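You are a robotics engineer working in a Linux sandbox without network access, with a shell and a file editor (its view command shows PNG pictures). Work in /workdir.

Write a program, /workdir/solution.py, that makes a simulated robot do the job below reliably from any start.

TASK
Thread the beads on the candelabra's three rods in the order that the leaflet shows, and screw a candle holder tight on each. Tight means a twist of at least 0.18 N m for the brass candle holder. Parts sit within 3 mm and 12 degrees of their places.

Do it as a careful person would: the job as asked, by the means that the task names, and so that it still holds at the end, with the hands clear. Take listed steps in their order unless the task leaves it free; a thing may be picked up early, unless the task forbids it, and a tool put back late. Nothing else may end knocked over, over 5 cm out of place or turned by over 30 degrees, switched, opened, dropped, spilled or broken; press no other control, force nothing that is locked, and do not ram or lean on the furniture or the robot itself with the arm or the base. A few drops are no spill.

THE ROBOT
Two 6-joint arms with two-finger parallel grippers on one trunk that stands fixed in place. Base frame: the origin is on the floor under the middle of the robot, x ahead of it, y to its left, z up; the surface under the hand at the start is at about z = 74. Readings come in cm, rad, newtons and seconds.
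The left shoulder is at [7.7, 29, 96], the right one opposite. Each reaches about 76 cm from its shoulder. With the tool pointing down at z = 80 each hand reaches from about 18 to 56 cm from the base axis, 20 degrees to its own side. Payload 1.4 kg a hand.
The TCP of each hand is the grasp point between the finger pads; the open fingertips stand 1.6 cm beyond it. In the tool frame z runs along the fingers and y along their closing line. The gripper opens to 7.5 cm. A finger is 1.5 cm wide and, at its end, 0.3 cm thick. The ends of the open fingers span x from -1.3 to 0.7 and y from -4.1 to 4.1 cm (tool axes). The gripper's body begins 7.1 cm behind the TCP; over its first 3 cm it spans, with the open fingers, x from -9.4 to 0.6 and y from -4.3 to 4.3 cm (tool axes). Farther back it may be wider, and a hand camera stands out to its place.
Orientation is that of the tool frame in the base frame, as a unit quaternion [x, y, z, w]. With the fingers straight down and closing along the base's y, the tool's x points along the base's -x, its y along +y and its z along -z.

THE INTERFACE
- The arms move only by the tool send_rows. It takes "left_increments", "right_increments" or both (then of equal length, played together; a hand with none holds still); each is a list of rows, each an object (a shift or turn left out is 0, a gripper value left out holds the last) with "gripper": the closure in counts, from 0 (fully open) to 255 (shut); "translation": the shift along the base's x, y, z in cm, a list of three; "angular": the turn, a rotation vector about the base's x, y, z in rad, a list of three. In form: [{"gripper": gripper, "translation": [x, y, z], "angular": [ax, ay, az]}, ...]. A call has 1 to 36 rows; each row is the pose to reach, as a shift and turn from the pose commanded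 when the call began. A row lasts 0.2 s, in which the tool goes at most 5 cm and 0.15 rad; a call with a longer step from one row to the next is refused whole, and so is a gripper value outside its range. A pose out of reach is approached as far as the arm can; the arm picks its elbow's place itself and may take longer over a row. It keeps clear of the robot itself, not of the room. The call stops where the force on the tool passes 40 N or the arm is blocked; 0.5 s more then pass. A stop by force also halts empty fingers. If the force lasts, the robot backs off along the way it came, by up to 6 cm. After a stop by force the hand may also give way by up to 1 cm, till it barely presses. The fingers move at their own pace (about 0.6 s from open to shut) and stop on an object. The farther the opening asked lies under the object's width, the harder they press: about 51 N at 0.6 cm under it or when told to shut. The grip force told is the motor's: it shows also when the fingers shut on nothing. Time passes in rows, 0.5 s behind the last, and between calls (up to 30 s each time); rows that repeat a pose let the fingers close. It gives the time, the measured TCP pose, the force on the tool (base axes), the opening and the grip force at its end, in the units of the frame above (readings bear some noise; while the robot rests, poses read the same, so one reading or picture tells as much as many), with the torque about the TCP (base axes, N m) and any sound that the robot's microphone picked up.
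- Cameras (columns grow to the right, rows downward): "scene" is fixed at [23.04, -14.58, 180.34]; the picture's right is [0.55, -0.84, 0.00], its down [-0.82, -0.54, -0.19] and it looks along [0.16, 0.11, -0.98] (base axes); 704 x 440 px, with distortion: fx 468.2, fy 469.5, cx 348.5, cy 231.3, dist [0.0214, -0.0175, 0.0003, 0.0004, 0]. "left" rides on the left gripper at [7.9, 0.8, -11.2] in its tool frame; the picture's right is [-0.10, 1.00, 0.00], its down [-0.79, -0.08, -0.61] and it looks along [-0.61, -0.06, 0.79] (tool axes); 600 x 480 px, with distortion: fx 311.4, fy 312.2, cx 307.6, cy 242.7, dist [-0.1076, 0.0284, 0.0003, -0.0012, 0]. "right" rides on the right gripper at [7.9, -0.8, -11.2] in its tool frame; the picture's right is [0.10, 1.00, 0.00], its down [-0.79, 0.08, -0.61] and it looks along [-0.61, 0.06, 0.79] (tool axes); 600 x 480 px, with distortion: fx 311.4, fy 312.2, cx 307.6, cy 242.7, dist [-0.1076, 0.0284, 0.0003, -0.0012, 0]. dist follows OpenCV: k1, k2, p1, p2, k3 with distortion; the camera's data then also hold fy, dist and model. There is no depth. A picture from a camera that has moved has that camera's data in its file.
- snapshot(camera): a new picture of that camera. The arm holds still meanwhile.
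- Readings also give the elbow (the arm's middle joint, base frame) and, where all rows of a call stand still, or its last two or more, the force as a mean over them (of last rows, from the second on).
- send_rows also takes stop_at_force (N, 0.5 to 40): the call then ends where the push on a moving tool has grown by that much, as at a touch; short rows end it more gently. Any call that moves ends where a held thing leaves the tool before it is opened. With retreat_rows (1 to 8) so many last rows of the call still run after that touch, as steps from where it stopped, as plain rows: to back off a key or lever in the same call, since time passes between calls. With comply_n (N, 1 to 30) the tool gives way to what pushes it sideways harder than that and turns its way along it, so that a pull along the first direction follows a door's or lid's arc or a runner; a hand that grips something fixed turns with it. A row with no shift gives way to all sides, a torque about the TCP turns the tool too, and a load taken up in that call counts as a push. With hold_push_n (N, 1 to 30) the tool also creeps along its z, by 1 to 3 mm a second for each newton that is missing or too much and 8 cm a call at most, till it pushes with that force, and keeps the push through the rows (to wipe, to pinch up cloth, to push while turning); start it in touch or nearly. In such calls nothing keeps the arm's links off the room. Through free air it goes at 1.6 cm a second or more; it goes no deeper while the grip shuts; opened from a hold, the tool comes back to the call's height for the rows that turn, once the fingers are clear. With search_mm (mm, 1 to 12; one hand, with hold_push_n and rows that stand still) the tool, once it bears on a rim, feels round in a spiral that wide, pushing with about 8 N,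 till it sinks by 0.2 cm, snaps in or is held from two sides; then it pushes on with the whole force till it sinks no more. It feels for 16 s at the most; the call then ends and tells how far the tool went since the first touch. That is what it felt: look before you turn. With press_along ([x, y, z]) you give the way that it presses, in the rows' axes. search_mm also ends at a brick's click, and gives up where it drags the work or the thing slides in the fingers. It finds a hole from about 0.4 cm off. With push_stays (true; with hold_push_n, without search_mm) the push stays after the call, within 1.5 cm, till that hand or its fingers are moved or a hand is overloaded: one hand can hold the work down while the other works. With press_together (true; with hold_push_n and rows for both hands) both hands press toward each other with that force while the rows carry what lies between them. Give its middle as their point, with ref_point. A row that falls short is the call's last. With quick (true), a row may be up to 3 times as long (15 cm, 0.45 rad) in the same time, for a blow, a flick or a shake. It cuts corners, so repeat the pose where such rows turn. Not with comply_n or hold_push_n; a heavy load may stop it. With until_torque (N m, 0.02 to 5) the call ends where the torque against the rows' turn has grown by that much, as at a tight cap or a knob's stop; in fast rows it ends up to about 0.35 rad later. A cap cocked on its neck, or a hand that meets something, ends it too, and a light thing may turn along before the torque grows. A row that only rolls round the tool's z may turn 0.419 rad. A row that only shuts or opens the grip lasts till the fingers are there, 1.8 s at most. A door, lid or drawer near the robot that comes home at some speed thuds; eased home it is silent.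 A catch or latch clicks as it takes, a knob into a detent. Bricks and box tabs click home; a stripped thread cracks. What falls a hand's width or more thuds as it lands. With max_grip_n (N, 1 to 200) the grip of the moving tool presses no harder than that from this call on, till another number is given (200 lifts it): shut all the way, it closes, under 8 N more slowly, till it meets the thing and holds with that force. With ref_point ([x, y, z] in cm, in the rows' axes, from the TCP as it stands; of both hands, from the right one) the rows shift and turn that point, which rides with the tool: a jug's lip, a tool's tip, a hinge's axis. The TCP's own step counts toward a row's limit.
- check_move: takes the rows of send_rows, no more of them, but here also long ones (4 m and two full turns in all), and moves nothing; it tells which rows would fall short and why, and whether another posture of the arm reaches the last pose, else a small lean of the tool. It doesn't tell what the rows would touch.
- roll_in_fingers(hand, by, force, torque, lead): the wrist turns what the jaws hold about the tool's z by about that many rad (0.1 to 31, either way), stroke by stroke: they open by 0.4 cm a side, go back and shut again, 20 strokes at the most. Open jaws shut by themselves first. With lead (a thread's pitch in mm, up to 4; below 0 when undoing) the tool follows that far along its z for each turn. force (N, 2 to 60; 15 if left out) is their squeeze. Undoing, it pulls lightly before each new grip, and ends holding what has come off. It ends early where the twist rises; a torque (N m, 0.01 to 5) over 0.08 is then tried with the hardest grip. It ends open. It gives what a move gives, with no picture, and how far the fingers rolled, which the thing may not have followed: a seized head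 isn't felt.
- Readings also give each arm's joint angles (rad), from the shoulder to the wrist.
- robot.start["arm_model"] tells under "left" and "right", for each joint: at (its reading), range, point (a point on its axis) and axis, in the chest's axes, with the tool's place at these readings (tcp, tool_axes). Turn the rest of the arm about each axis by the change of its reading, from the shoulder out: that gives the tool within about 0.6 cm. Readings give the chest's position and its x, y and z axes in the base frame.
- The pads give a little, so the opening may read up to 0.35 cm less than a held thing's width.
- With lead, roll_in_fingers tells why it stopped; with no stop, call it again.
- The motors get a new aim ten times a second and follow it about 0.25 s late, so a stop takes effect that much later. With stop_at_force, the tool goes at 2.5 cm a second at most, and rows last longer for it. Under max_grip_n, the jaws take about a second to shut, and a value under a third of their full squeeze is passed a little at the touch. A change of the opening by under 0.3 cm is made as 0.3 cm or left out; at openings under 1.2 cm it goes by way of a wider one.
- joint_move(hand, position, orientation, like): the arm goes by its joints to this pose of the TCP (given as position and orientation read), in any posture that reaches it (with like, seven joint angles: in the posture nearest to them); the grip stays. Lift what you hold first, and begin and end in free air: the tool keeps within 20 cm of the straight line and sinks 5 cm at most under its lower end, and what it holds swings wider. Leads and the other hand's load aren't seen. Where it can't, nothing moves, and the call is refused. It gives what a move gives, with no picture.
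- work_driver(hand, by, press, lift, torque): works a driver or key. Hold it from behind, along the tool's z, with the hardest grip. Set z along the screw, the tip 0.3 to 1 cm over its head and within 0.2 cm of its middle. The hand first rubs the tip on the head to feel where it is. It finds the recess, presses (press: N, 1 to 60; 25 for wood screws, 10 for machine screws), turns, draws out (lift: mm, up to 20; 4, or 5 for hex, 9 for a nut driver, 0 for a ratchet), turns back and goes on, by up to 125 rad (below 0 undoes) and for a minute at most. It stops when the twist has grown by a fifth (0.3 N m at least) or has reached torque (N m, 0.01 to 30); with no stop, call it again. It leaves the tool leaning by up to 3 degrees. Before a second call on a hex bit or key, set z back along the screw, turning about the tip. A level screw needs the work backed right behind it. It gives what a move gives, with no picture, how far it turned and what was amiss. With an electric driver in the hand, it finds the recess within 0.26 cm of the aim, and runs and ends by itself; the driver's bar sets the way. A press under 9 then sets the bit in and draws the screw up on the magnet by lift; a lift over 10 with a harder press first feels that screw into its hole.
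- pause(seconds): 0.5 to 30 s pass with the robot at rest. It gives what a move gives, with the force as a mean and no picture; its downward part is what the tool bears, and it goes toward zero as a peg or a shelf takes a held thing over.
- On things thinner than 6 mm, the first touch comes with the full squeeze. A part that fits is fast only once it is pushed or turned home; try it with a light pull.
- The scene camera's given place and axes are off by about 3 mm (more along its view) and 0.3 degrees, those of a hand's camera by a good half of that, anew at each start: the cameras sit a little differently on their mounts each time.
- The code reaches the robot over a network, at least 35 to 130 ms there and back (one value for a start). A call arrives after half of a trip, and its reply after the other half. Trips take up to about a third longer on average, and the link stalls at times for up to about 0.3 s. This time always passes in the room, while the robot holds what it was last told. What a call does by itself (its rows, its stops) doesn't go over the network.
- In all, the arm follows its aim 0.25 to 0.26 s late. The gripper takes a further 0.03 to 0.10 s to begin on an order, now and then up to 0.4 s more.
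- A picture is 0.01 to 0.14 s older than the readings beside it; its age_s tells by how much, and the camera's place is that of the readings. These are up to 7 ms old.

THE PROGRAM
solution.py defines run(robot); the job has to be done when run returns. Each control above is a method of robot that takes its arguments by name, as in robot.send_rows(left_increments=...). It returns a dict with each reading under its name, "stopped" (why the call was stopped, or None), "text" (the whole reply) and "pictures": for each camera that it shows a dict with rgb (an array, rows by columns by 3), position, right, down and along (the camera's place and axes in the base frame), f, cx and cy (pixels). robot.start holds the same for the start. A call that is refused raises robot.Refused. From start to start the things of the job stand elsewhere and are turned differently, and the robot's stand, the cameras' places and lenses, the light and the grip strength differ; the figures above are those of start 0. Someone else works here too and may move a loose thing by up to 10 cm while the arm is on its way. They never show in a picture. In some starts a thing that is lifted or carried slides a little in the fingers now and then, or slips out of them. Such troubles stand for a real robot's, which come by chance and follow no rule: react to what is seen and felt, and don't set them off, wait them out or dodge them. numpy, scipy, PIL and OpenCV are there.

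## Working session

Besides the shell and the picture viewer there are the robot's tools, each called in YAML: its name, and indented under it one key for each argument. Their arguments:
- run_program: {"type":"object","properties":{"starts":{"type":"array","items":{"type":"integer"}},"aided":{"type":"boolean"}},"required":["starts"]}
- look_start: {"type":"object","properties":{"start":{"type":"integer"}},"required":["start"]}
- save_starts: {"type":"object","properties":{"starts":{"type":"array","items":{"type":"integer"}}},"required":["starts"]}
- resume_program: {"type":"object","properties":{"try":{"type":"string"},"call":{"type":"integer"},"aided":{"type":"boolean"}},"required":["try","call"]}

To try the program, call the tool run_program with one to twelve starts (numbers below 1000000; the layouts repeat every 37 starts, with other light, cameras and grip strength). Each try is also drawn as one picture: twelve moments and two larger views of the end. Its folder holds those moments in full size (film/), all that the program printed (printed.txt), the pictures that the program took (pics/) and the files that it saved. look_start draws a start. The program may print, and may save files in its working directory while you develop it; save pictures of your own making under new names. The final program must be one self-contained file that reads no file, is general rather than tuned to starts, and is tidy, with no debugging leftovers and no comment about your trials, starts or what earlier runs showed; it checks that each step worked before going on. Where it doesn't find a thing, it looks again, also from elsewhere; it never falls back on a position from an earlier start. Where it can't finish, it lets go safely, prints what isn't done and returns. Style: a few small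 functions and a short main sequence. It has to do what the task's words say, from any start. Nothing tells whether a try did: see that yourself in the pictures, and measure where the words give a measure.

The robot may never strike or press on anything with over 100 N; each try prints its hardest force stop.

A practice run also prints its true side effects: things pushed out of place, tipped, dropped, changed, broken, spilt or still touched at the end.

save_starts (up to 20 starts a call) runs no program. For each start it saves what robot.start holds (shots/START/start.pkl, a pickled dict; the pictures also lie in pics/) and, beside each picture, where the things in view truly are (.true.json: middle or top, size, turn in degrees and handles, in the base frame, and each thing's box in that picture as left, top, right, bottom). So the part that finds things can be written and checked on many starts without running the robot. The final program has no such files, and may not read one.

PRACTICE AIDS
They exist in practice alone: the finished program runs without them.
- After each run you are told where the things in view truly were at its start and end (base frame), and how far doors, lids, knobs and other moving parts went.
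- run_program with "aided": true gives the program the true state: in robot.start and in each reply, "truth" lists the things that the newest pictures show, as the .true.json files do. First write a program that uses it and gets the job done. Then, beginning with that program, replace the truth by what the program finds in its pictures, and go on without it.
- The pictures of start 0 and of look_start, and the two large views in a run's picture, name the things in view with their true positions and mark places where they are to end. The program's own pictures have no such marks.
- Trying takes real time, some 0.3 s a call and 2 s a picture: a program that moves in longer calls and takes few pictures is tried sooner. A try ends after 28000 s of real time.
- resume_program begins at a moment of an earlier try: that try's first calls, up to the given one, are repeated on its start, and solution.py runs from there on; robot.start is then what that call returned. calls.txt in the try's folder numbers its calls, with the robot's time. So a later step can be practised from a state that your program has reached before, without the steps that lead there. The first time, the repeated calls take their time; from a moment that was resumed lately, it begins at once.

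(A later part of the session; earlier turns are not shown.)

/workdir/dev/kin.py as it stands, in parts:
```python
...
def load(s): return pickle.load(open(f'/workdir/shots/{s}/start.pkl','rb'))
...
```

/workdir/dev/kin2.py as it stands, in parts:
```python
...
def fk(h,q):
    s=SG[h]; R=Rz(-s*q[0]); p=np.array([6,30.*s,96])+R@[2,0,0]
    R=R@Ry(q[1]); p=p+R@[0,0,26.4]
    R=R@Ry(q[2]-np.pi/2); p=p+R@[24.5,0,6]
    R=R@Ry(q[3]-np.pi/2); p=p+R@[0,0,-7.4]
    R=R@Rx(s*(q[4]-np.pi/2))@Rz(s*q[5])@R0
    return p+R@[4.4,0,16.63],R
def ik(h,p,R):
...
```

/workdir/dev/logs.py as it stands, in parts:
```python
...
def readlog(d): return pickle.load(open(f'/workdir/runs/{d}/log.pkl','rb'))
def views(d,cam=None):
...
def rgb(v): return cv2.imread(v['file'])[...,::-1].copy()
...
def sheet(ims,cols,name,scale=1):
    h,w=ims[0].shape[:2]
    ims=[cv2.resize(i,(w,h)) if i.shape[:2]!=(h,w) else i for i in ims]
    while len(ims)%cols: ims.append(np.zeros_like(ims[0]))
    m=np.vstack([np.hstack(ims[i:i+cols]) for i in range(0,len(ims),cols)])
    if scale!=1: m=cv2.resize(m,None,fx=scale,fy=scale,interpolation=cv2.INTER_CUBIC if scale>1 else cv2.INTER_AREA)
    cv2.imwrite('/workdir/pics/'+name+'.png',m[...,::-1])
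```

View /workdir/pics/a.png

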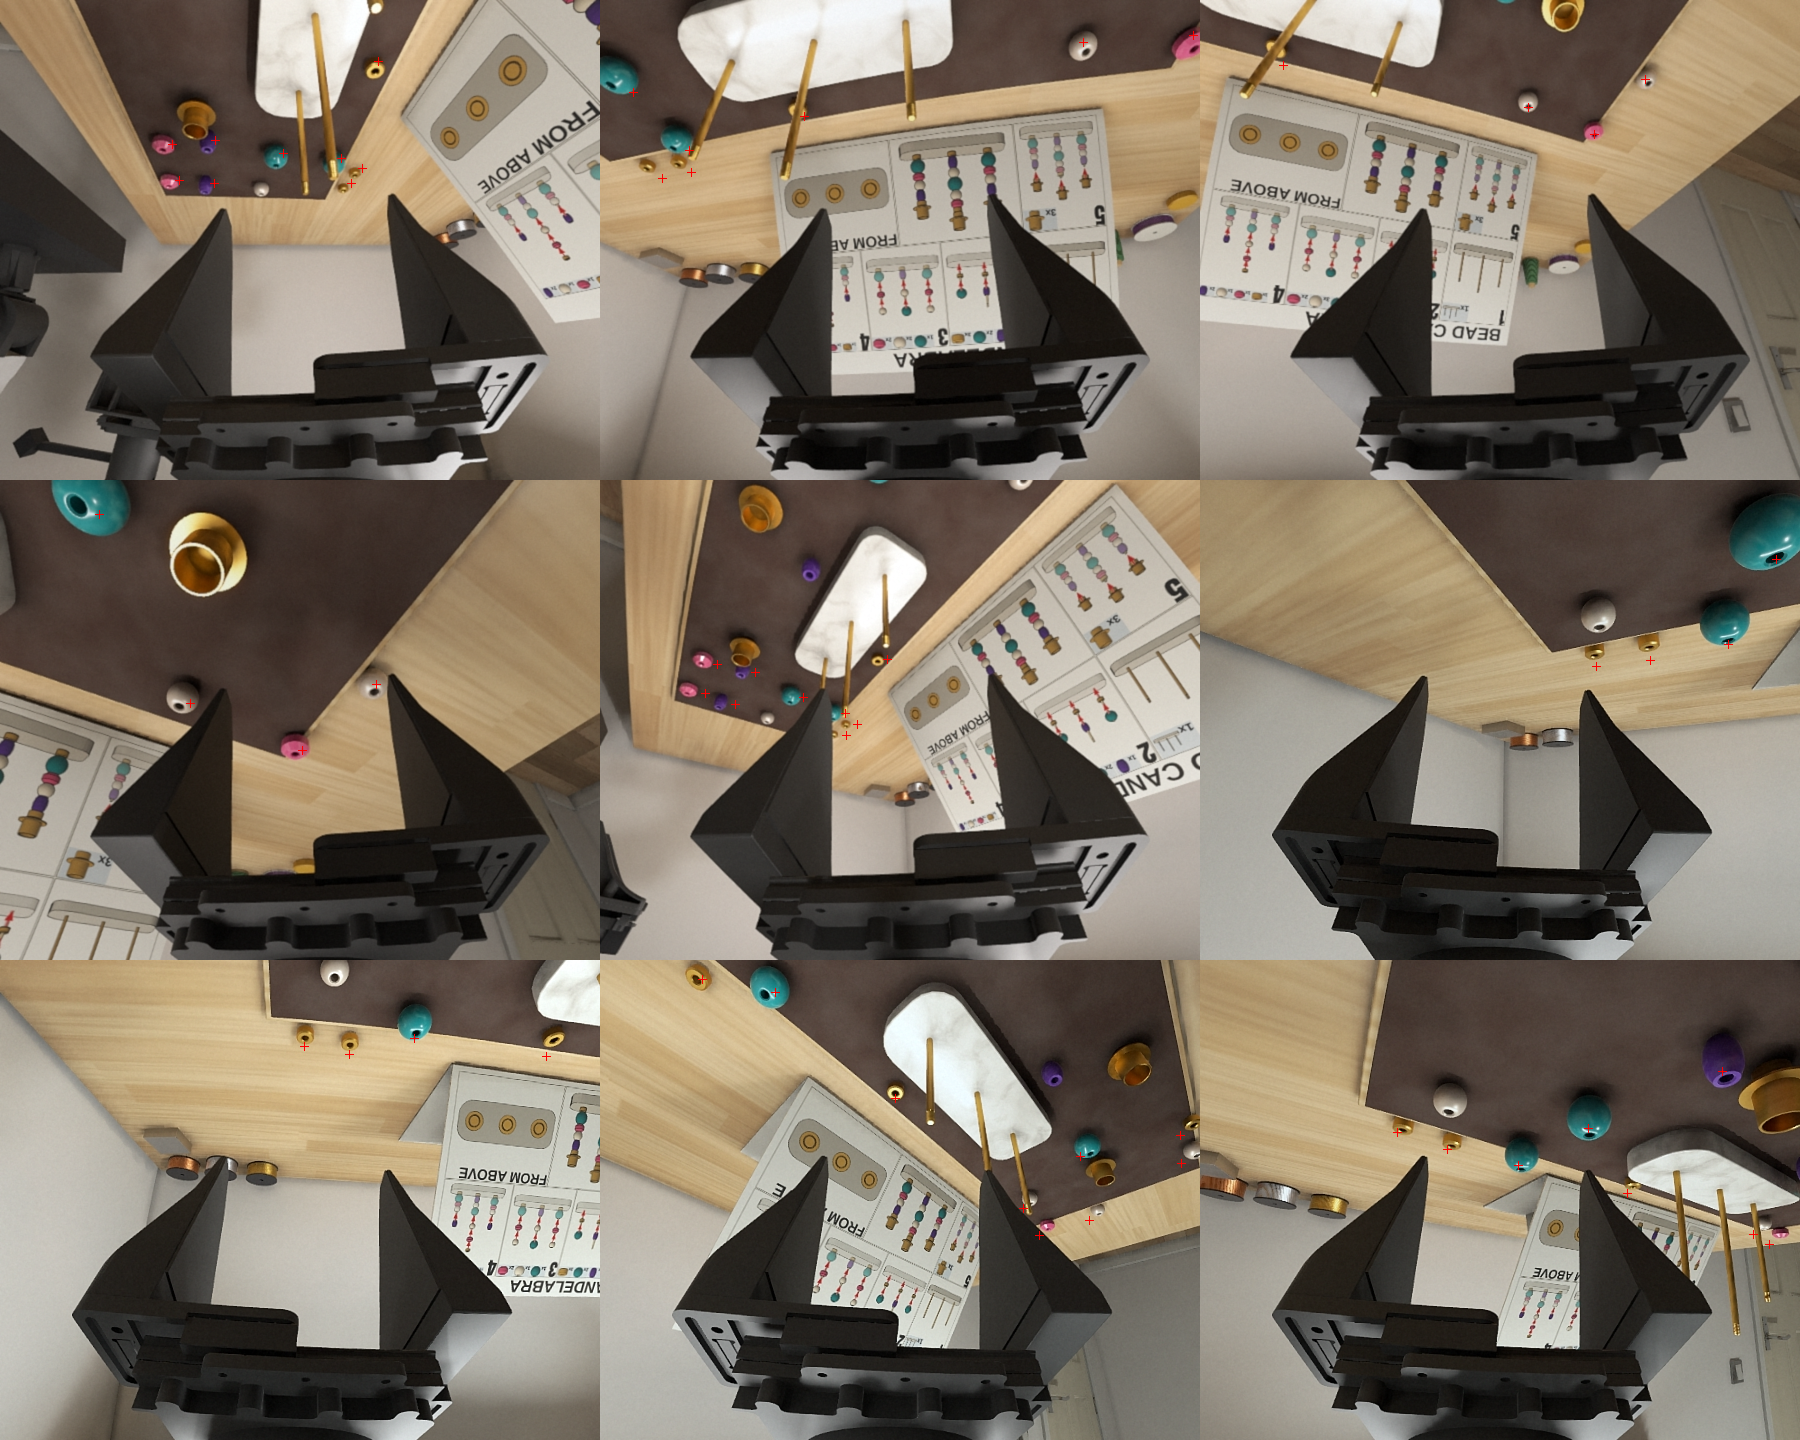

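```bash
cd /workdir/dev; python3 - <<'E'
from logs import *
V=[v for v in views('005_start5') if v['cam']!='scene'][2::8]
def crop(i,x,y,r=40): 
    im=rgb(V[i]); im=cv2.copyMakeBorder(im,r,r,r,r,0); return cv2.resize(im[y:y+2*r,x:x+2*r],(400,400),interpolation=cv2.INTER_CUBIC)
ims=[crop(0,325,170),crop(1,190,160),crop(1,310,100,30),crop(8,540,350,35),crop(3,207,75,55),crop(3,90,25,45),crop(5,565,55,45),crop(8,522,100,35),crop(5,398,135,25),crop(3,295,265,20),crop(5,448,163,16),crop(7,295,132,14)]
sheet(ims,4,'a')
E
```

```text
(no output)
```

View /workdir/pics/a.png

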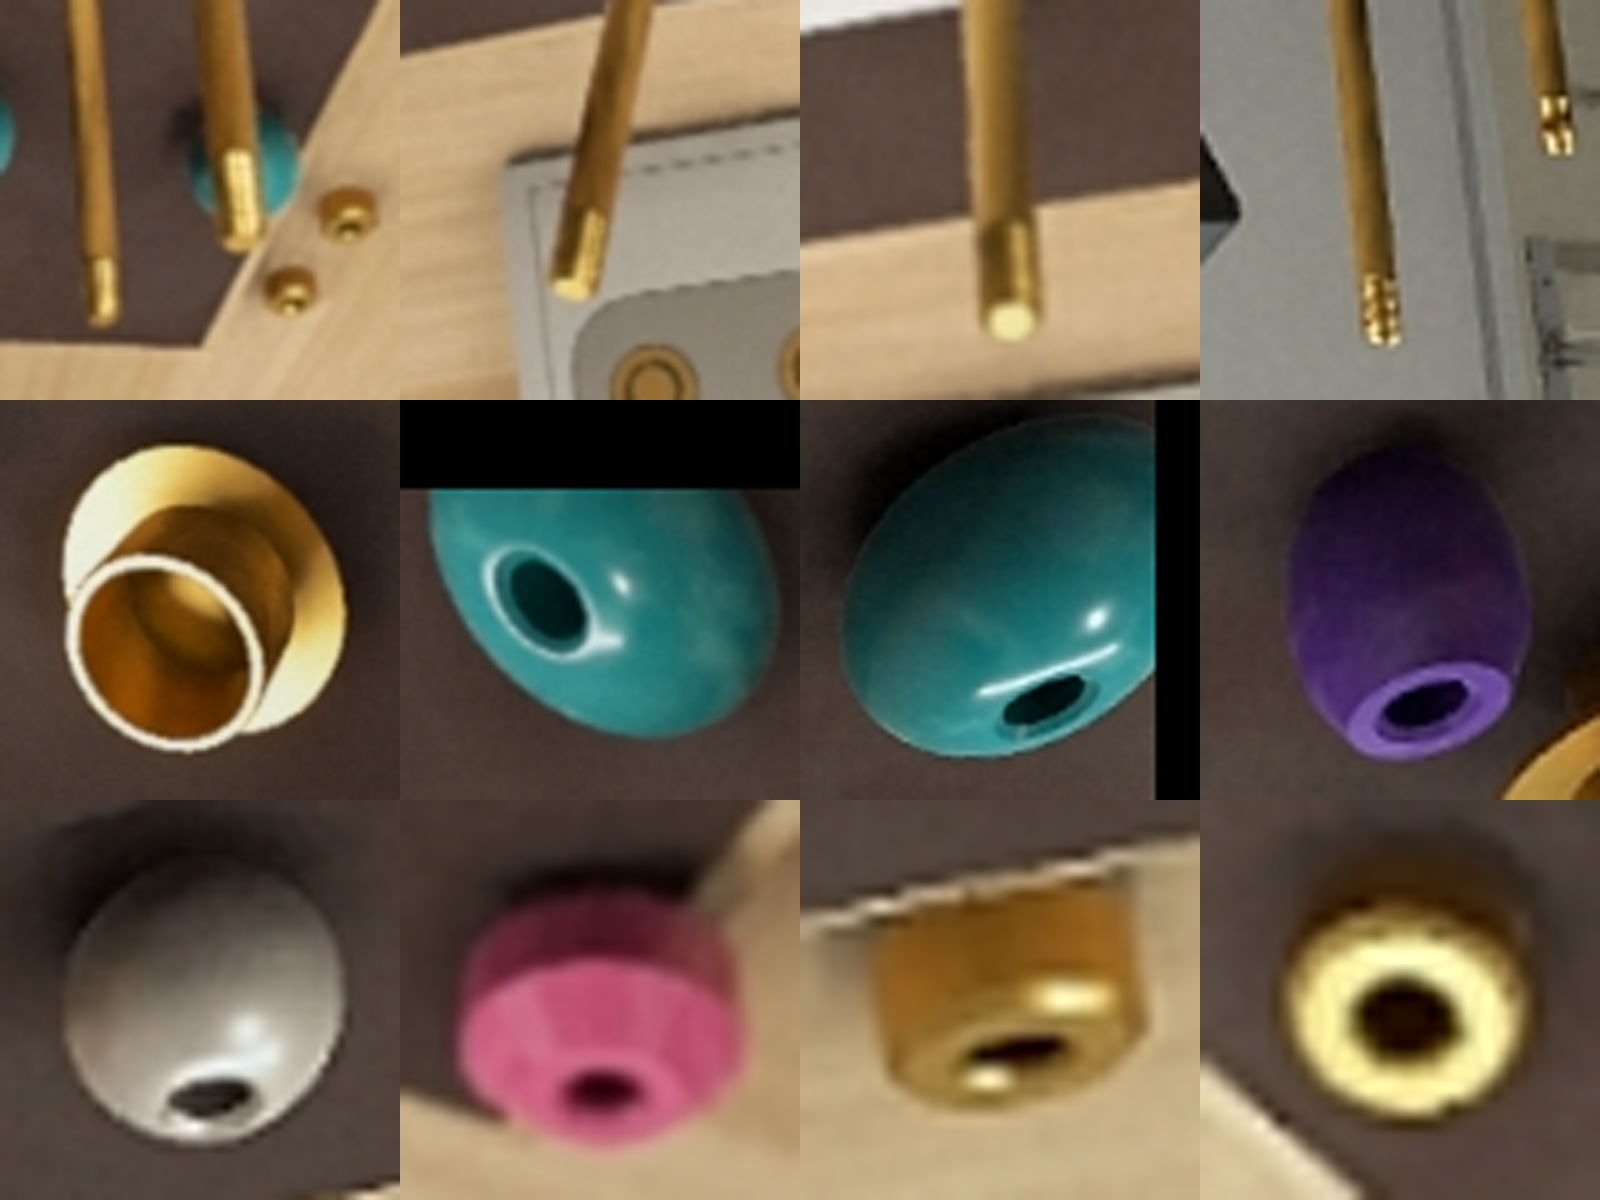

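```bash
cd /workdir/dev; cat > vis0.py <<'E'
import numpy as np, cv2
from scipy.ndimage import map_coordinates, gaussian_filter1d
from scipy.spatial.transform import Rotation as Rot
def unit(v): v=np.asarray(v,float); return v/np.linalg.norm(v,axis=-1,keepdims=True)
def sphere(R,h,n=15):
    a=np.linspace(-1,1,n)*np.arcsin(h/R); return np.c_[R*np.cos(a),R*np.sin(a)]
def barrel(R,r,h,n=9):
    t=np.linspace(-1,1,n); return np.c_[R-(R-r)*t*t,h*t]
PROF={'teal':sphere(1.6,1.5),'pearl':sphere(1.2,1.07),'purple':barrel(1.0,.68,1.3),
 'pink':np.array([[.7,-.9],[1.29,-.3],[1.29,.3],[.7,.9]]),'gold':np.array([[.8,-.55],[.95,-.4],[.95,.4],[.8,.55]])}
def kind(n): return [k for k in PROF if k in n][0]
class Cam:
    def __init__(s,v,img=None):
        s.p=np.array(v['position'],float); A=np.array([v['right'],v['down'],v['along']]).T; s.R=Rot.from_matrix(A).as_matrix()
        s.K=np.array([[v['f'],0,v['cx']],[0,v['fy'],v['cy']],[0,0,1]]); s.d=np.array(v['dist'],float); s.img=img
    def proj(s,P):
        X=(np.atleast_2d(P)-s.p)@s.R; z=np.maximum(X[:,2],1e-3); x,y=X[:,0]/z,X[:,1]/z; k1,k2,p1,p2,k3=s.d; r2=x*x+y*y; f=1+k1*r2+k2*r2*r2
        return np.c_[(x*f+2*p1*x*y+p2*(r2+2*x*x))*s.K[0,0]+s.K[0,2],(y*f+p1*(r2+2*y*y)+2*p2*x*y)*s.K[1,1]+s.K[1,2]]
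    def ray(s,uv):
        n=cv2.undistortPointsIter(np.asarray(uv,float).reshape(-1,1,2),s.K,s.d,None,None,(3,20,1e-8)).reshape(-1,2)
        return unit(np.c_[n,np.ones(len(n))]@s.R.T)
def frame(a):
    u=unit(np.cross(a,[.3,.9,.1] if abs(a[1])<.8 else [1,0,0])); return u,np.cross(a,u)
def outline(cam,prof,c,a,n=48):
    u,v=frame(a); t=np.linspace(0,2*np.pi,72,endpoint=False); ring=np.outer(np.cos(t),u)+np.outer(np.sin(t),v)
    P=(c+prof[:,0,None,None]*ring+prof[:,1,None,None]*a).reshape(-1,3); uv=cam.proj(P)
    h=cv2.convexHull(uv.astype(np.float32),returnPoints=False)[:,0]; h=np.r_[h,h[0]]
    L=np.r_[0,np.cumsum(np.linalg.norm(np.diff(uv[h],axis=0),axis=1))]; s=np.linspace(0,L[-1],n,endpoint=False)
    Q=np.stack([np.interp(s,L,P[h,k]) for k in range(3)],1); q=cam.proj(Q); T=np.roll(q,-1,0)-np.roll(q,1,0)
    N=unit(np.c_[T[:,1],-T[:,0]]); N*=np.sign(((q-q.mean(0))*N).sum())
    return Q,q,N
def sample(img,xy): 
    return cv2.remap(img,xy[...,0].astype(np.float32),xy[...,1].astype(np.float32),cv2.INTER_LINEAR,borderMode=cv2.BORDER_REPLICATE)
def edges(img,q,N,L):
    s=np.arange(-L-2,L+2.01,.25); S=sample(img,q[:,None]+s[None,:,None]*N[:,None])
    G=np.linalg.norm(gaussian_filter1d(S,3,axis=1,order=1),axis=2)*4
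    G=G[:,8:-8]; s=s[8:-8]; i=np.argmax(G*np.exp(-.5*(s/L)**2),1); r=np.arange(len(q))
    for _ in range(3):
        i=np.clip(i,1,len(s)-2); i=i+(G[r,i+1]>G[r,i])-(G[r,i-1]>G[r,i]).astype(int)
    i=np.clip(i,1,len(s)-2); a,b,c=G[r,i-1],G[r,i],G[r,i+1]
    return s[i]+.125*np.clip((a-c)/(a-2*b+c-1e-9),-2,2),b
def fit2d(cam,prof,c,a):
    c=c.copy()
    for L in (5,3,2,2):
        Q,q,N=outline(cam,prof,c,a); d,g=edges(cam.img,q,N,L)
        J=np.stack([((cam.proj(Q+e*.01)-q)*N).sum(1)/.01 for e in np.eye(3)],1); w0=np.clip(g/8,0,1)**2; x=np.zeros(3)
        for it in range(6):
            w=w0/(1+((d-J@x)/(L/5))**2)**2; x=np.linalg.solve(J.T@(J*w[:,None])+np.eye(3)*.3,J.T@(w*d))
        c+=x
    return c,np.mean((abs(d-J@x)<.6)&(g>3))
E
cat > cal0.py <<'E'
from logs import *
from vis0 import *
import sys
from scipy.optimize import least_squares
def blobs(im):
    f=cv2.GaussianBlur(im.astype(np.float32),(0,0),1)+8; a=np.log(f[...,0]/f[...,1]); b=np.log(f[...,2]/f[...,1])
    M={'teal':(a<-.35)&(b>-.3),'purple':(a>.15)&(b>.45)&(b>a),'pink':(a>.5)&(b>.05)&(b<a)}
    out=[]
    for k,m in M.items():
        n,l,st,ce=cv2.connectedComponentsWithStats(cv2.morphologyEx(m.astype(np.uint8),cv2.MORPH_CLOSE,np.ones((5,5))))
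        out+=[(k,st[i,:2]+st[i,2:4]/2-.5,st[i,4]) for i in range(1,n) if st[i,4]>60]
    return out
def collect(run):
    T=readlog(run)[0]['r']['truth'][1:]; obs=[]
    V=[v for v in views(run) if v['cam']!='scene']
    for vi,v in enumerate(V):
        im=rgb(v); cam=Cam(v,im.astype(np.float32)); B=blobs(im); P=np.array([t['centre'] for t in T]); uv=cam.proj(P); z=(P-cam.p)@cam.R[:,2]
        m=[]
        for i,t in enumerate(T):
            k=kind(t['name']); r=PROF[k][:,0].max()*311/z[i]
            c=[(np.linalg.norm(b[1]-uv[i]),b[1]) for b in B if b[0]==k and b[2]>1.8*r*r]
            if c and z[i]>5 and min(x[0] for x in c)<35: m.append((i,min(c,key=lambda x:x[0])[1]))
        if not m: continue
        a=cam.ray([x[1] for x in m]); b=unit(P[[x[0] for x in m]]-cam.p)
        Rr=Rot.align_vectors(np.r_[a,np.eye(3)],np.r_[b,np.eye(3)],weights=[1]*len(a)+[.01]*3)[0].as_matrix()
        for i,t in enumerate(T):
            if t['tilt'] not in(0,180) or z[i]<5: continue
            c0=cam.p+Rr@(P[i]-cam.p); u=cam.proj(c0)[0]
            if not(15<u[0]<585 and 15<u[1]<350): continue
            c,s=fit2d(cam,PROF[kind(t['name'])],c0,Rr[:,2])
            if s>.6: obs.append((vi,i,(c-cam.p)@cam.R,cam.proj(c)[0],s))
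    return V,T,obs
if __name__=='__main__':
  for run in sys.argv[1:]:
    V,T,obs=collect(run); pickle.dump((V,T,obs),open(f'/workdir/runs/{run}/obs.pkl','wb')); print(run,len(V),len(obs))
E
time python3 cal0.py 005_start0 005_start5
cat > cal1.py <<'E'
from logs import *
from vis0 import *
from scipy.optimize import least_squares
import sys
def camq(v):
    h=v['cam']; q=np.delete(v['last'][h+'_joint angles'],2); return q
for run in sys.argv[1:]:
  V,T,obs=pickle.load(open(f'/workdir/runs/{run}/obs.pkl','rb'))
  for h in SG:
    O=[o for o in obs if V[o[0]]['cam']==h]; vs=sorted({o[0] for o in O})
    # mount from readings
    M=[]
    for vi in vs:
        c=Cam(V[vi]); p,R=fk(h,camq(V[vi])); M.append(np.r_[(c.p-p)@R,Rot.from_matrix(R.T@c.R).as_rotvec()])
    M=np.array(M); print(h,'mount',M.mean(0),M.std(0)); mp=M.mean(0)[:3]; mR=Rot.from_rotvec(M.mean(0)[3:]).as_matrix()
    Q={}
    for vi in vs:
        c=Cam(V[vi]); R=c.R@mR.T; Q[vi]=ik(h,c.p-R@mp,R)
    P0=np.array([t['centre'] for t in T])
    def grav(q):
        a=q[1]; b=q[1]+q[2]-np.pi/2; c=b+q[3]-np.pi/2
        l1=26.4*np.sin(a); l2=24.5*np.cos(b)+6*np.sin(b); l3=-np.sin(c)*12*np.sin(q[4])
        return np.array([0,(l1*3+l2*2+l3*1)/100,(l2*2+l3)/100,l3/100,np.cos(c)*np.cos(q[4])*.1,0])
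    for mode in ('none','off','off+mount','off+mount+grav','all+gain','all+gain+sin'):
        def res(x):
            r=[]
            P=P0+x[30:].reshape(-1,3)
            for vi in vs:
                q=Q[vi]; dq=x[:6]*(mode!='none')
                if 'grav' in mode or 'all' in mode: dq=dq+x[12:18]*grav(q)
                if 'gain' in mode: dq=dq+x[18:24]*(q-[0,.7,1.4,.7,1.57,0])
                if 'sin' in mode: dq=dq+x[24:30]*(q-[0,.7,1.4,.7,1.57,0])**2
                p,R=fk(h,q+dq); m=x[6:12]*('mount' in mode or 'all' in mode)
                cp=p+R@(mp+m[:3]); cR=R@mR@Rot.from_rotvec(m[3:]).as_matrix()
                oo=[o for o in O if o[0]==vi]; X=(P[[o[1] for o in oo]]-cp)@cR; Y=np.array([o[2] for o in oo])
                r.append(((X[:,:2]/X[:,2:]-Y[:,:2]/Y[:,2:])*311).ravel())
            return np.r_[np.concatenate(r),x[:6]/.2,x[6:9]/.5,x[9:12]/.01,x[12:30]/.2,x[30:]/.06]
        s=least_squares(res,np.zeros(30+P0.size),loss='soft_l1'); r=s.fun[:2*len(O)]
        print('  ',mode,'n',len(O),'med',np.median(abs(r)).round(2),'p90',np.percentile(abs(r),90).round(2),'off',s.x[:6],'mount',s.x[6:12]); 
        if 'all' in mode or 'grav' in mode: print('        grav',s.x[12:18],'gain',s.x[18:24],'sq',s.x[24:30])
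E
time python3 cal1.py 005_start0 005_start5
```

```text
005_start0 68 153
005_start5 71 265
left mount [  7.806   0.579 -11.203  -0.497  -0.549   1.604] [0.02  0.032 0.021 0.001 0.001 0.001]
   none n 48 med 4.51 p90 16.08 off [0. 0. 0. 0. 0. 0.] mount [0. 0. 0. 0. 0. 0.]
   off n 48 med 0.95 p90 2.48 off [-0.026  0.075 -0.091  0.111  0.002 -0.071] mount [-0.  0. -0.  0.  0. -0.]
   off+mount n 48 med 0.57 p90 1.93 off [-0.015  0.077 -0.042  0.063  0.002 -0.063] mount [-0.269  0.56  -1.223  0.    -0.002 -0.004]
   off+mount+grav n 48 med 0.64 p90 2.12 off [-0.001  0.13  -0.083  0.079  0.008 -0.051] mount [ 0.174  0.937 -0.918 -0.022 -0.006 -0.008]
        grav [ 0.    -0.049  0.038  0.026  0.462 -0.   ] gain [ 0.  0. -0. -0. -0.  0.] sq [-0.  0. -0.  0.  0. -0.]
   all+gain n 48 med 0.5 p90 1.59 off [ 0.031 -0.024 -0.055  0.072  0.03  -0.032] mount [ 0.687  0.97  -0.437 -0.021 -0.01  -0.014]
        grav [ 0.     0.106 -0.049 -0.058  0.046  0.   ] gain [-0.032 -0.097  0.01   0.02  -0.009 -0.005] sq [-0.  0.  0. -0.  0. -0.]
   all+gain+sin n 48 med 0.41 p90 1.34 off [ 0.04  -0.004 -0.007  0.047  0.041 -0.039] mount [ 0.815  0.657  0.023 -0.007 -0.01  -0.012]
        grav [-0.     0.09  -0.138  0.625 -0.008  0.   ] gain [-0.202 -0.039  0.038 -0.014  0.164 -0.003] sq [ 0.284 -0.005 -0.067  0.098  0.31   0.009]
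right mount [  7.817  -0.78  -11.228  -0.533  -0.487   1.415] [0.024 0.031 0.02  0.001 0.001 0.001]
   none n 105 med 3.77 p90 20.67 off [0. 0. 0. 0. 0. 0.] mount [0. 0. 0. 0. 0. 0.]
   off n 105 med 0.96 p90 2.9 off [-0.026  0.019 -0.021  0.045 -0.073  0.036] mount [ 0. -0.  0. -0.  0.  0.]
   off+mount n 105 med 0.54 p90 2.02 off [-0.033  0.04  -0.023  0.033 -0.075  0.03 ] mount [-0.41   0.186 -1.018  0.008  0.004  0.002]
   off+mount+grav n 105 med 0.65 p90 1.8 off [-0.033  0.031 -0.031  0.033 -0.075  0.029] mount [-0.251  0.205 -0.788  0.006  0.004  0.002]
        grav [0.    0.005 0.013 0.089 0.004 0.   ] gain [ 0. -0.  0. -0. -0. -0.] sq [-0.  0. -0.  0. -0. -0.]
   all+gain n 105 med 0.58 p90 1.93 off [-0.033 -0.061  0.035  0.03  -0.073  0.027] mount [-0.086  0.208 -0.704  0.001  0.004  0.002]
        grav [ 0.     0.083 -0.101  0.106  0.043  0.   ] gain [-0.001 -0.084 -0.018 -0.009  0.004  0.   ] sq [ 0. -0.  0.  0.  0. -0.]
   all+gain+sin n 105 med 0.54 p90 1.79 off [-0.03  -0.14   0.069  0.045 -0.073  0.027] mount [ 0.1    0.109 -0.446 -0.001  0.003  0.002]
        grav [-0.     0.156 -0.183  0.092  0.033 -0.   ] gain [-0.007 -0.148 -0.021 -0.011  0.003  0.004] sq [ 0.009 -0.012  0.003 -0.02  -0.001  0.013]
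left mount [  7.819   0.599 -11.215  -0.498  -0.549   1.602] [0.022 0.027 0.027 0.001 0.001 0.001]
   none n 139 med 2.02 p90 5.37 off [0. 0. 0. 0. 0. 0.] mount [0. 0. 0. 0. 0. 0.]
   off n 139 med 0.54 p90 1.39 off [-0.001  0.007  0.    -0.014  0.014  0.042] mount [-0. -0.  0. -0.  0.  0.]
   off+mount n 139 med 0.44 p90 1.08 off [ 0.004  0.011  0.003 -0.019  0.017  0.045] mount [-0.069  0.259 -0.285 -0.001 -0.001 -0.002]
   off+mount+grav n 139 med 0.46 p90 1.13 off [ 0.004 -0.014  0.006 -0.023  0.017  0.046] mount [-0.076  0.199 -0.045 -0.002  0.    -0.001]
        grav [ 0.     0.014  0.019  0.018  0.059 -0.   ] gain [-0. -0.  0.  0. -0.  0.] sq [-0. -0. -0.  0.  0.  0.]
   all+gain n 139 med 0.45 p90 1.18 off [ 0.006 -0.02   0.006 -0.029  0.018  0.047] mount [-0.114  0.244 -0.024 -0.    -0.    -0.002]
        grav [-0.     0.019  0.023  0.072  0.035  0.   ] gain [-0.002  0.003  0.004  0.006 -0.002 -0.001] sq [ 0.  0. -0.  0. -0.  0.]
   all+gain+sin n 139 med 0.38 p90 0.97 off [ 0.008  0.001 -0.015 -0.032  0.018  0.045] mount [-0.2    0.315  0.015  0.001 -0.002 -0.003]
        grav [-0.    -0.008  0.077  0.029  0.066 -0.   ] gain [-0.016  0.007  0.002  0.008 -0.001 -0.003] sq [ 0.016 -0.024  0.008 -0.004 -0.006 -0.002]
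right mount [  7.832  -0.783 -11.22   -0.534  -0.486   1.416] [0.028 0.027 0.027 0.001 0.001 0.001]
   none n 126 med 2.21 p90 8.5 off [0. 0. 0. 0. 0. 0.] mount [0. 0. 0. 0. 0. 0.]
   off n 126 med 0.93 p90 2.8 off [ 0.009 -0.008  0.015 -0.036  0.005  0.044] mount [-0.  0.  0. -0.  0.  0.]
   off+mount n 126 med 0.76 p90 2.06 off [ 0.001 -0.009  0.008 -0.033  0.001  0.039] mount [ 0.345  0.305  0.013  0.001 -0.    -0.002]
   off+mount+grav n 126 med 0.46 p90 1.42 off [ 0.004 -0.071  0.043 -0.055  0.002  0.04 ] mount [ 0.141 -0.022  0.279  0.     0.002  0.002]
        grav [ 0.     0.036  0.015  0.068  0.156 -0.   ] gain [0. 0. 0. 0. 0. 0.] sq [ 0.  0.  0. -0. -0. -0.]
   all+gain n 126 med 0.43 p90 1.27 off [-0.001 -0.041  0.048 -0.059  0.002  0.04 ] mount [ 0.204  0.084 -0.099  0.001  0.001  0.   ]
        grav [-0.     0.011  0.003  0.036 -0.047  0.   ] gain [ 0.008  0.009 -0.003  0.001 -0.006  0.004] sq [ 0.  0. -0.  0.  0. -0.]
   all+gain+sin n 126 med 0.36 p90 1.28 off [-0.001 -0.069  0.05  -0.057  0.003  0.041] mount [ 0.152  0.078 -0.032  0.001  0.001  0.   ]
        grav [-0.     0.039 -0.003  0.057  0.031 -0.   ] gain [ 0.021 -0.004  0.001  0.007 -0.003  0.003] sq [-0.018 -0.002  0.003 -0.005 -0.007 -0.001]
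real	0m9.412s
user	0m8.730s
sys	0m0.918s

real	1m12.583s
user	1m42.184s
sys	0m0.170s
```

```bash
cd /workdir/dev; cat > cal2.py <<'E'
from logs import *
from vis0 import *
from scipy.optimize import least_squares
def calibrated(run):
  V,T,obs=pickle.load(open(f'/workdir/runs/{run}/obs.pkl','rb')); cams={}; info={}
  P0=np.array([t['centre'] for t in T])
  for h in SG:
    O=[o for o in obs if V[o[0]]['cam']==h]; vs=[i for i,v in enumerate(V) if v['cam']==h]
    M=[]
    for vi in vs:
        c=Cam(V[vi]); p,R=fk(h,np.delete(V[vi]['last'][h+'_joint angles'],2)); M.append(np.r_[(c.p-p)@R,Rot.from_matrix(R.T@c.R).as_rotvec()])
    M=np.array(M); mp=M.mean(0)[:3]; mR=Rot.from_rotvec(M.mean(0)[3:]).as_matrix(); Q={}
    for vi in vs:
        c=Cam(V[vi]); R=c.R@mR.T; Q[vi]=ik(h,c.p-R@mp,R)
    def pose(vi,x,e=0):
        p,R=fk(h,Q[vi]+x[:6]+e); return p+R@(mp+x[6:9]),R@mR
    def r1(vi,x,e=0):
        oo=[o for o in O if o[0]==vi]
        if not oo: return np.zeros(0)
        cp,cR=pose(vi,x,e); X=(P0[[o[1] for o in oo]]-cp)@cR; Y=np.array([o[2] for o in oo])
        return ((X[:,:2]/X[:,2:]-Y[:,:2]/Y[:,2:])*311).ravel()
    x=least_squares(lambda x:np.r_[np.concatenate([r1(vi,x) for vi in vs]),x[:6]/.2,x[6:]/.5],np.zeros(9),loss='soft_l1').x
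    info[h]=(x,mp,mR)
    for vi in vs:
        e=least_squares(lambda e:np.r_[r1(vi,x,e)/.7,e/.004],np.zeros(6),loss='soft_l1').x
        c=Cam(V[vi],rgb(V[vi]).astype(np.float32)); c.p,c.R=pose(vi,x,e); c.nobs=len(r1(vi,x))//2; c.e=e; c.h=h; c.q=Q[vi]; cams[vi]=c
  return cams,info
if __name__=='__main__':
    cams,info=calibrated('005_start5'); print(info)
    pickle.dump(info,open('info5.pkl','wb'))
    # orthophoto at mat height
    xs=np.arange(15,95,.08); ys=np.arange(55,-55,-.08); acc=[]
    G=np.stack(np.meshgrid(xs[::-1],ys,indexing='ij'),-1)
    num=0;den=0
    for c in cams.values():
        if c.nobs<4: continue
        P=np.c_[G.reshape(-1,2),np.full(G[...,0].size,75.1)]; uv=c.proj(P).reshape(G.shape); X=((P-c.p)@c.R).reshape(*G.shape[:2],3)
        ok=(X[...,2]>1)&(abs(X[...,0]/X[...,2])<1.1)&(uv[...,0]>0)&(uv[...,0]<599)&(uv[...,1]>0)&(uv[...,1]<195)
        w=ok*((c.p[2]-75)/np.linalg.norm(X,axis=2))**8
        num=num+sample(c.img,uv)*w[...,None]; den=den+w
    im=(num/(den[...,None]+1e-12)).astype(np.uint8)
    for x in range(20,95,10): cv2.putText(im,str(x),(0,int((95-x)/.08)),0,.6,(255,0,0),2)
    for y in range(-50,55,10): cv2.putText(im,'|'+str(y),(int((55-y)/.08)-3,990),0,.6,(255,0,0),2)
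    sheet([im],1,'a')
E
python3 cal2.py
```

```text
{'left': (array([ 0.004,  0.009,  0.003, -0.019,  0.019,  0.045, -0.044,  0.155, -0.283]), array([  7.818,   0.598, -11.215]), array([[-0.098, -0.786, -0.61 ],
       [ 0.995, -0.078, -0.06 ],
       [-0.   , -0.613,  0.79 ]])), 'right': (array([-0.   , -0.018,  0.012, -0.031,  0.002,  0.035,  0.441,  0.273,  0.147]), array([  7.829,  -0.786, -11.22 ]), array([[ 0.097, -0.786, -0.61 ],
       [ 0.995,  0.077,  0.058],
       [ 0.001, -0.613,  0.79 ]]))}
```

View /workdir/pics/a.png

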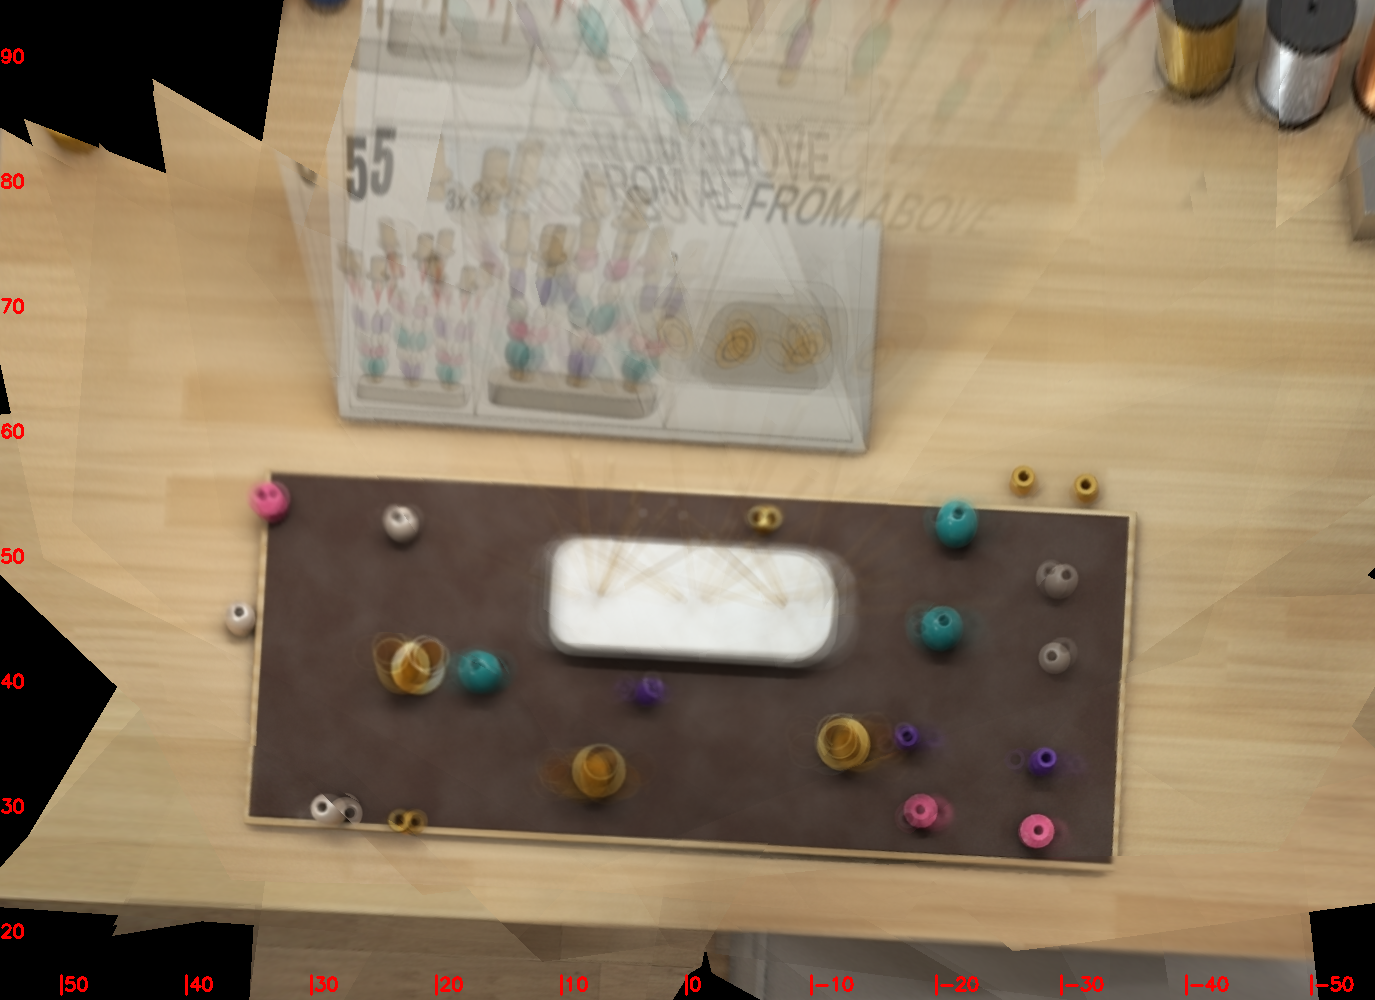

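```bash
cd /workdir/dev; cat > geo0.py <<'E'
from cal2 import *
cams,info=calibrated('005_start5')
def tri(obs):
    A=np.zeros((3,3));b=np.zeros(3)
    for c,uv in obs:
        d=c.ray(uv)[0]; M=np.eye(3)-np.outer(d,d); A+=M; b+=M@c.p
    return np.linalg.solve(A,b)
C=np.array([46.1,-0.5]); y=np.radians(-92.7); u=np.array([np.cos(y),np.sin(y)]); w=np.array([-u[1],u[0]])
ims=[]
for vi,c in cams.items():
    if c.nobs<5: continue
    uv=c.proj(np.array([[*(C+k*7.5*u),z] for k,z in((-1,89.7),(0,91.8),(1,89.7),(0,77))]))
    if not((uv[:,0]>20)&(uv[:,0]<580)&(uv[:,1]>10)&(uv[:,1]<300)).all(): continue
    x0,y0=(uv.min(0)-60).astype(int); x0=max(x0,0); y0=max(y0,0); S=3
    im=cv2.resize(c.img[y0:y0+260,x0:x0+330].astype(np.uint8),None,fx=S,fy=S,interpolation=cv2.INTER_CUBIC)
    def dot(P,col=(255,0,0)):
        for p in c.proj(np.array(P)): cv2.circle(im,tuple(((p-[x0,y0]+.5)*S-.5).round().astype(int)),1,col,-1)
    for k,z in((-1,89.7),(0,91.8),(1,89.7)): dot([[*(C+k*7.5*u),zz] for zz in (z,z-1,z-2,77,77.5)])
    t=np.linspace(0,2*np.pi,40); R=3
    for z,col in((75.1,(0,255,0)),(77.1,(0,0,255))):
        dot([[*(C+u*(R*np.cos(a)+np.sign(np.cos(a))*(11.5-R))+w*(R*np.sin(a)+np.sign(np.sin(a))*(4.2-R))),z] for a in t],col)
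    cv2.putText(im,str(vi),(5,25),0,1,(255,0,0),2); ims.append(cv2.copyMakeBorder(im,0,780-im.shape[0],0,990-im.shape[1],0))
print(len(ims)); sheet(ims[::max(1,len(ims)//4)][:4],2,'a')
E
python3 geo0.py
```

```text
20
```

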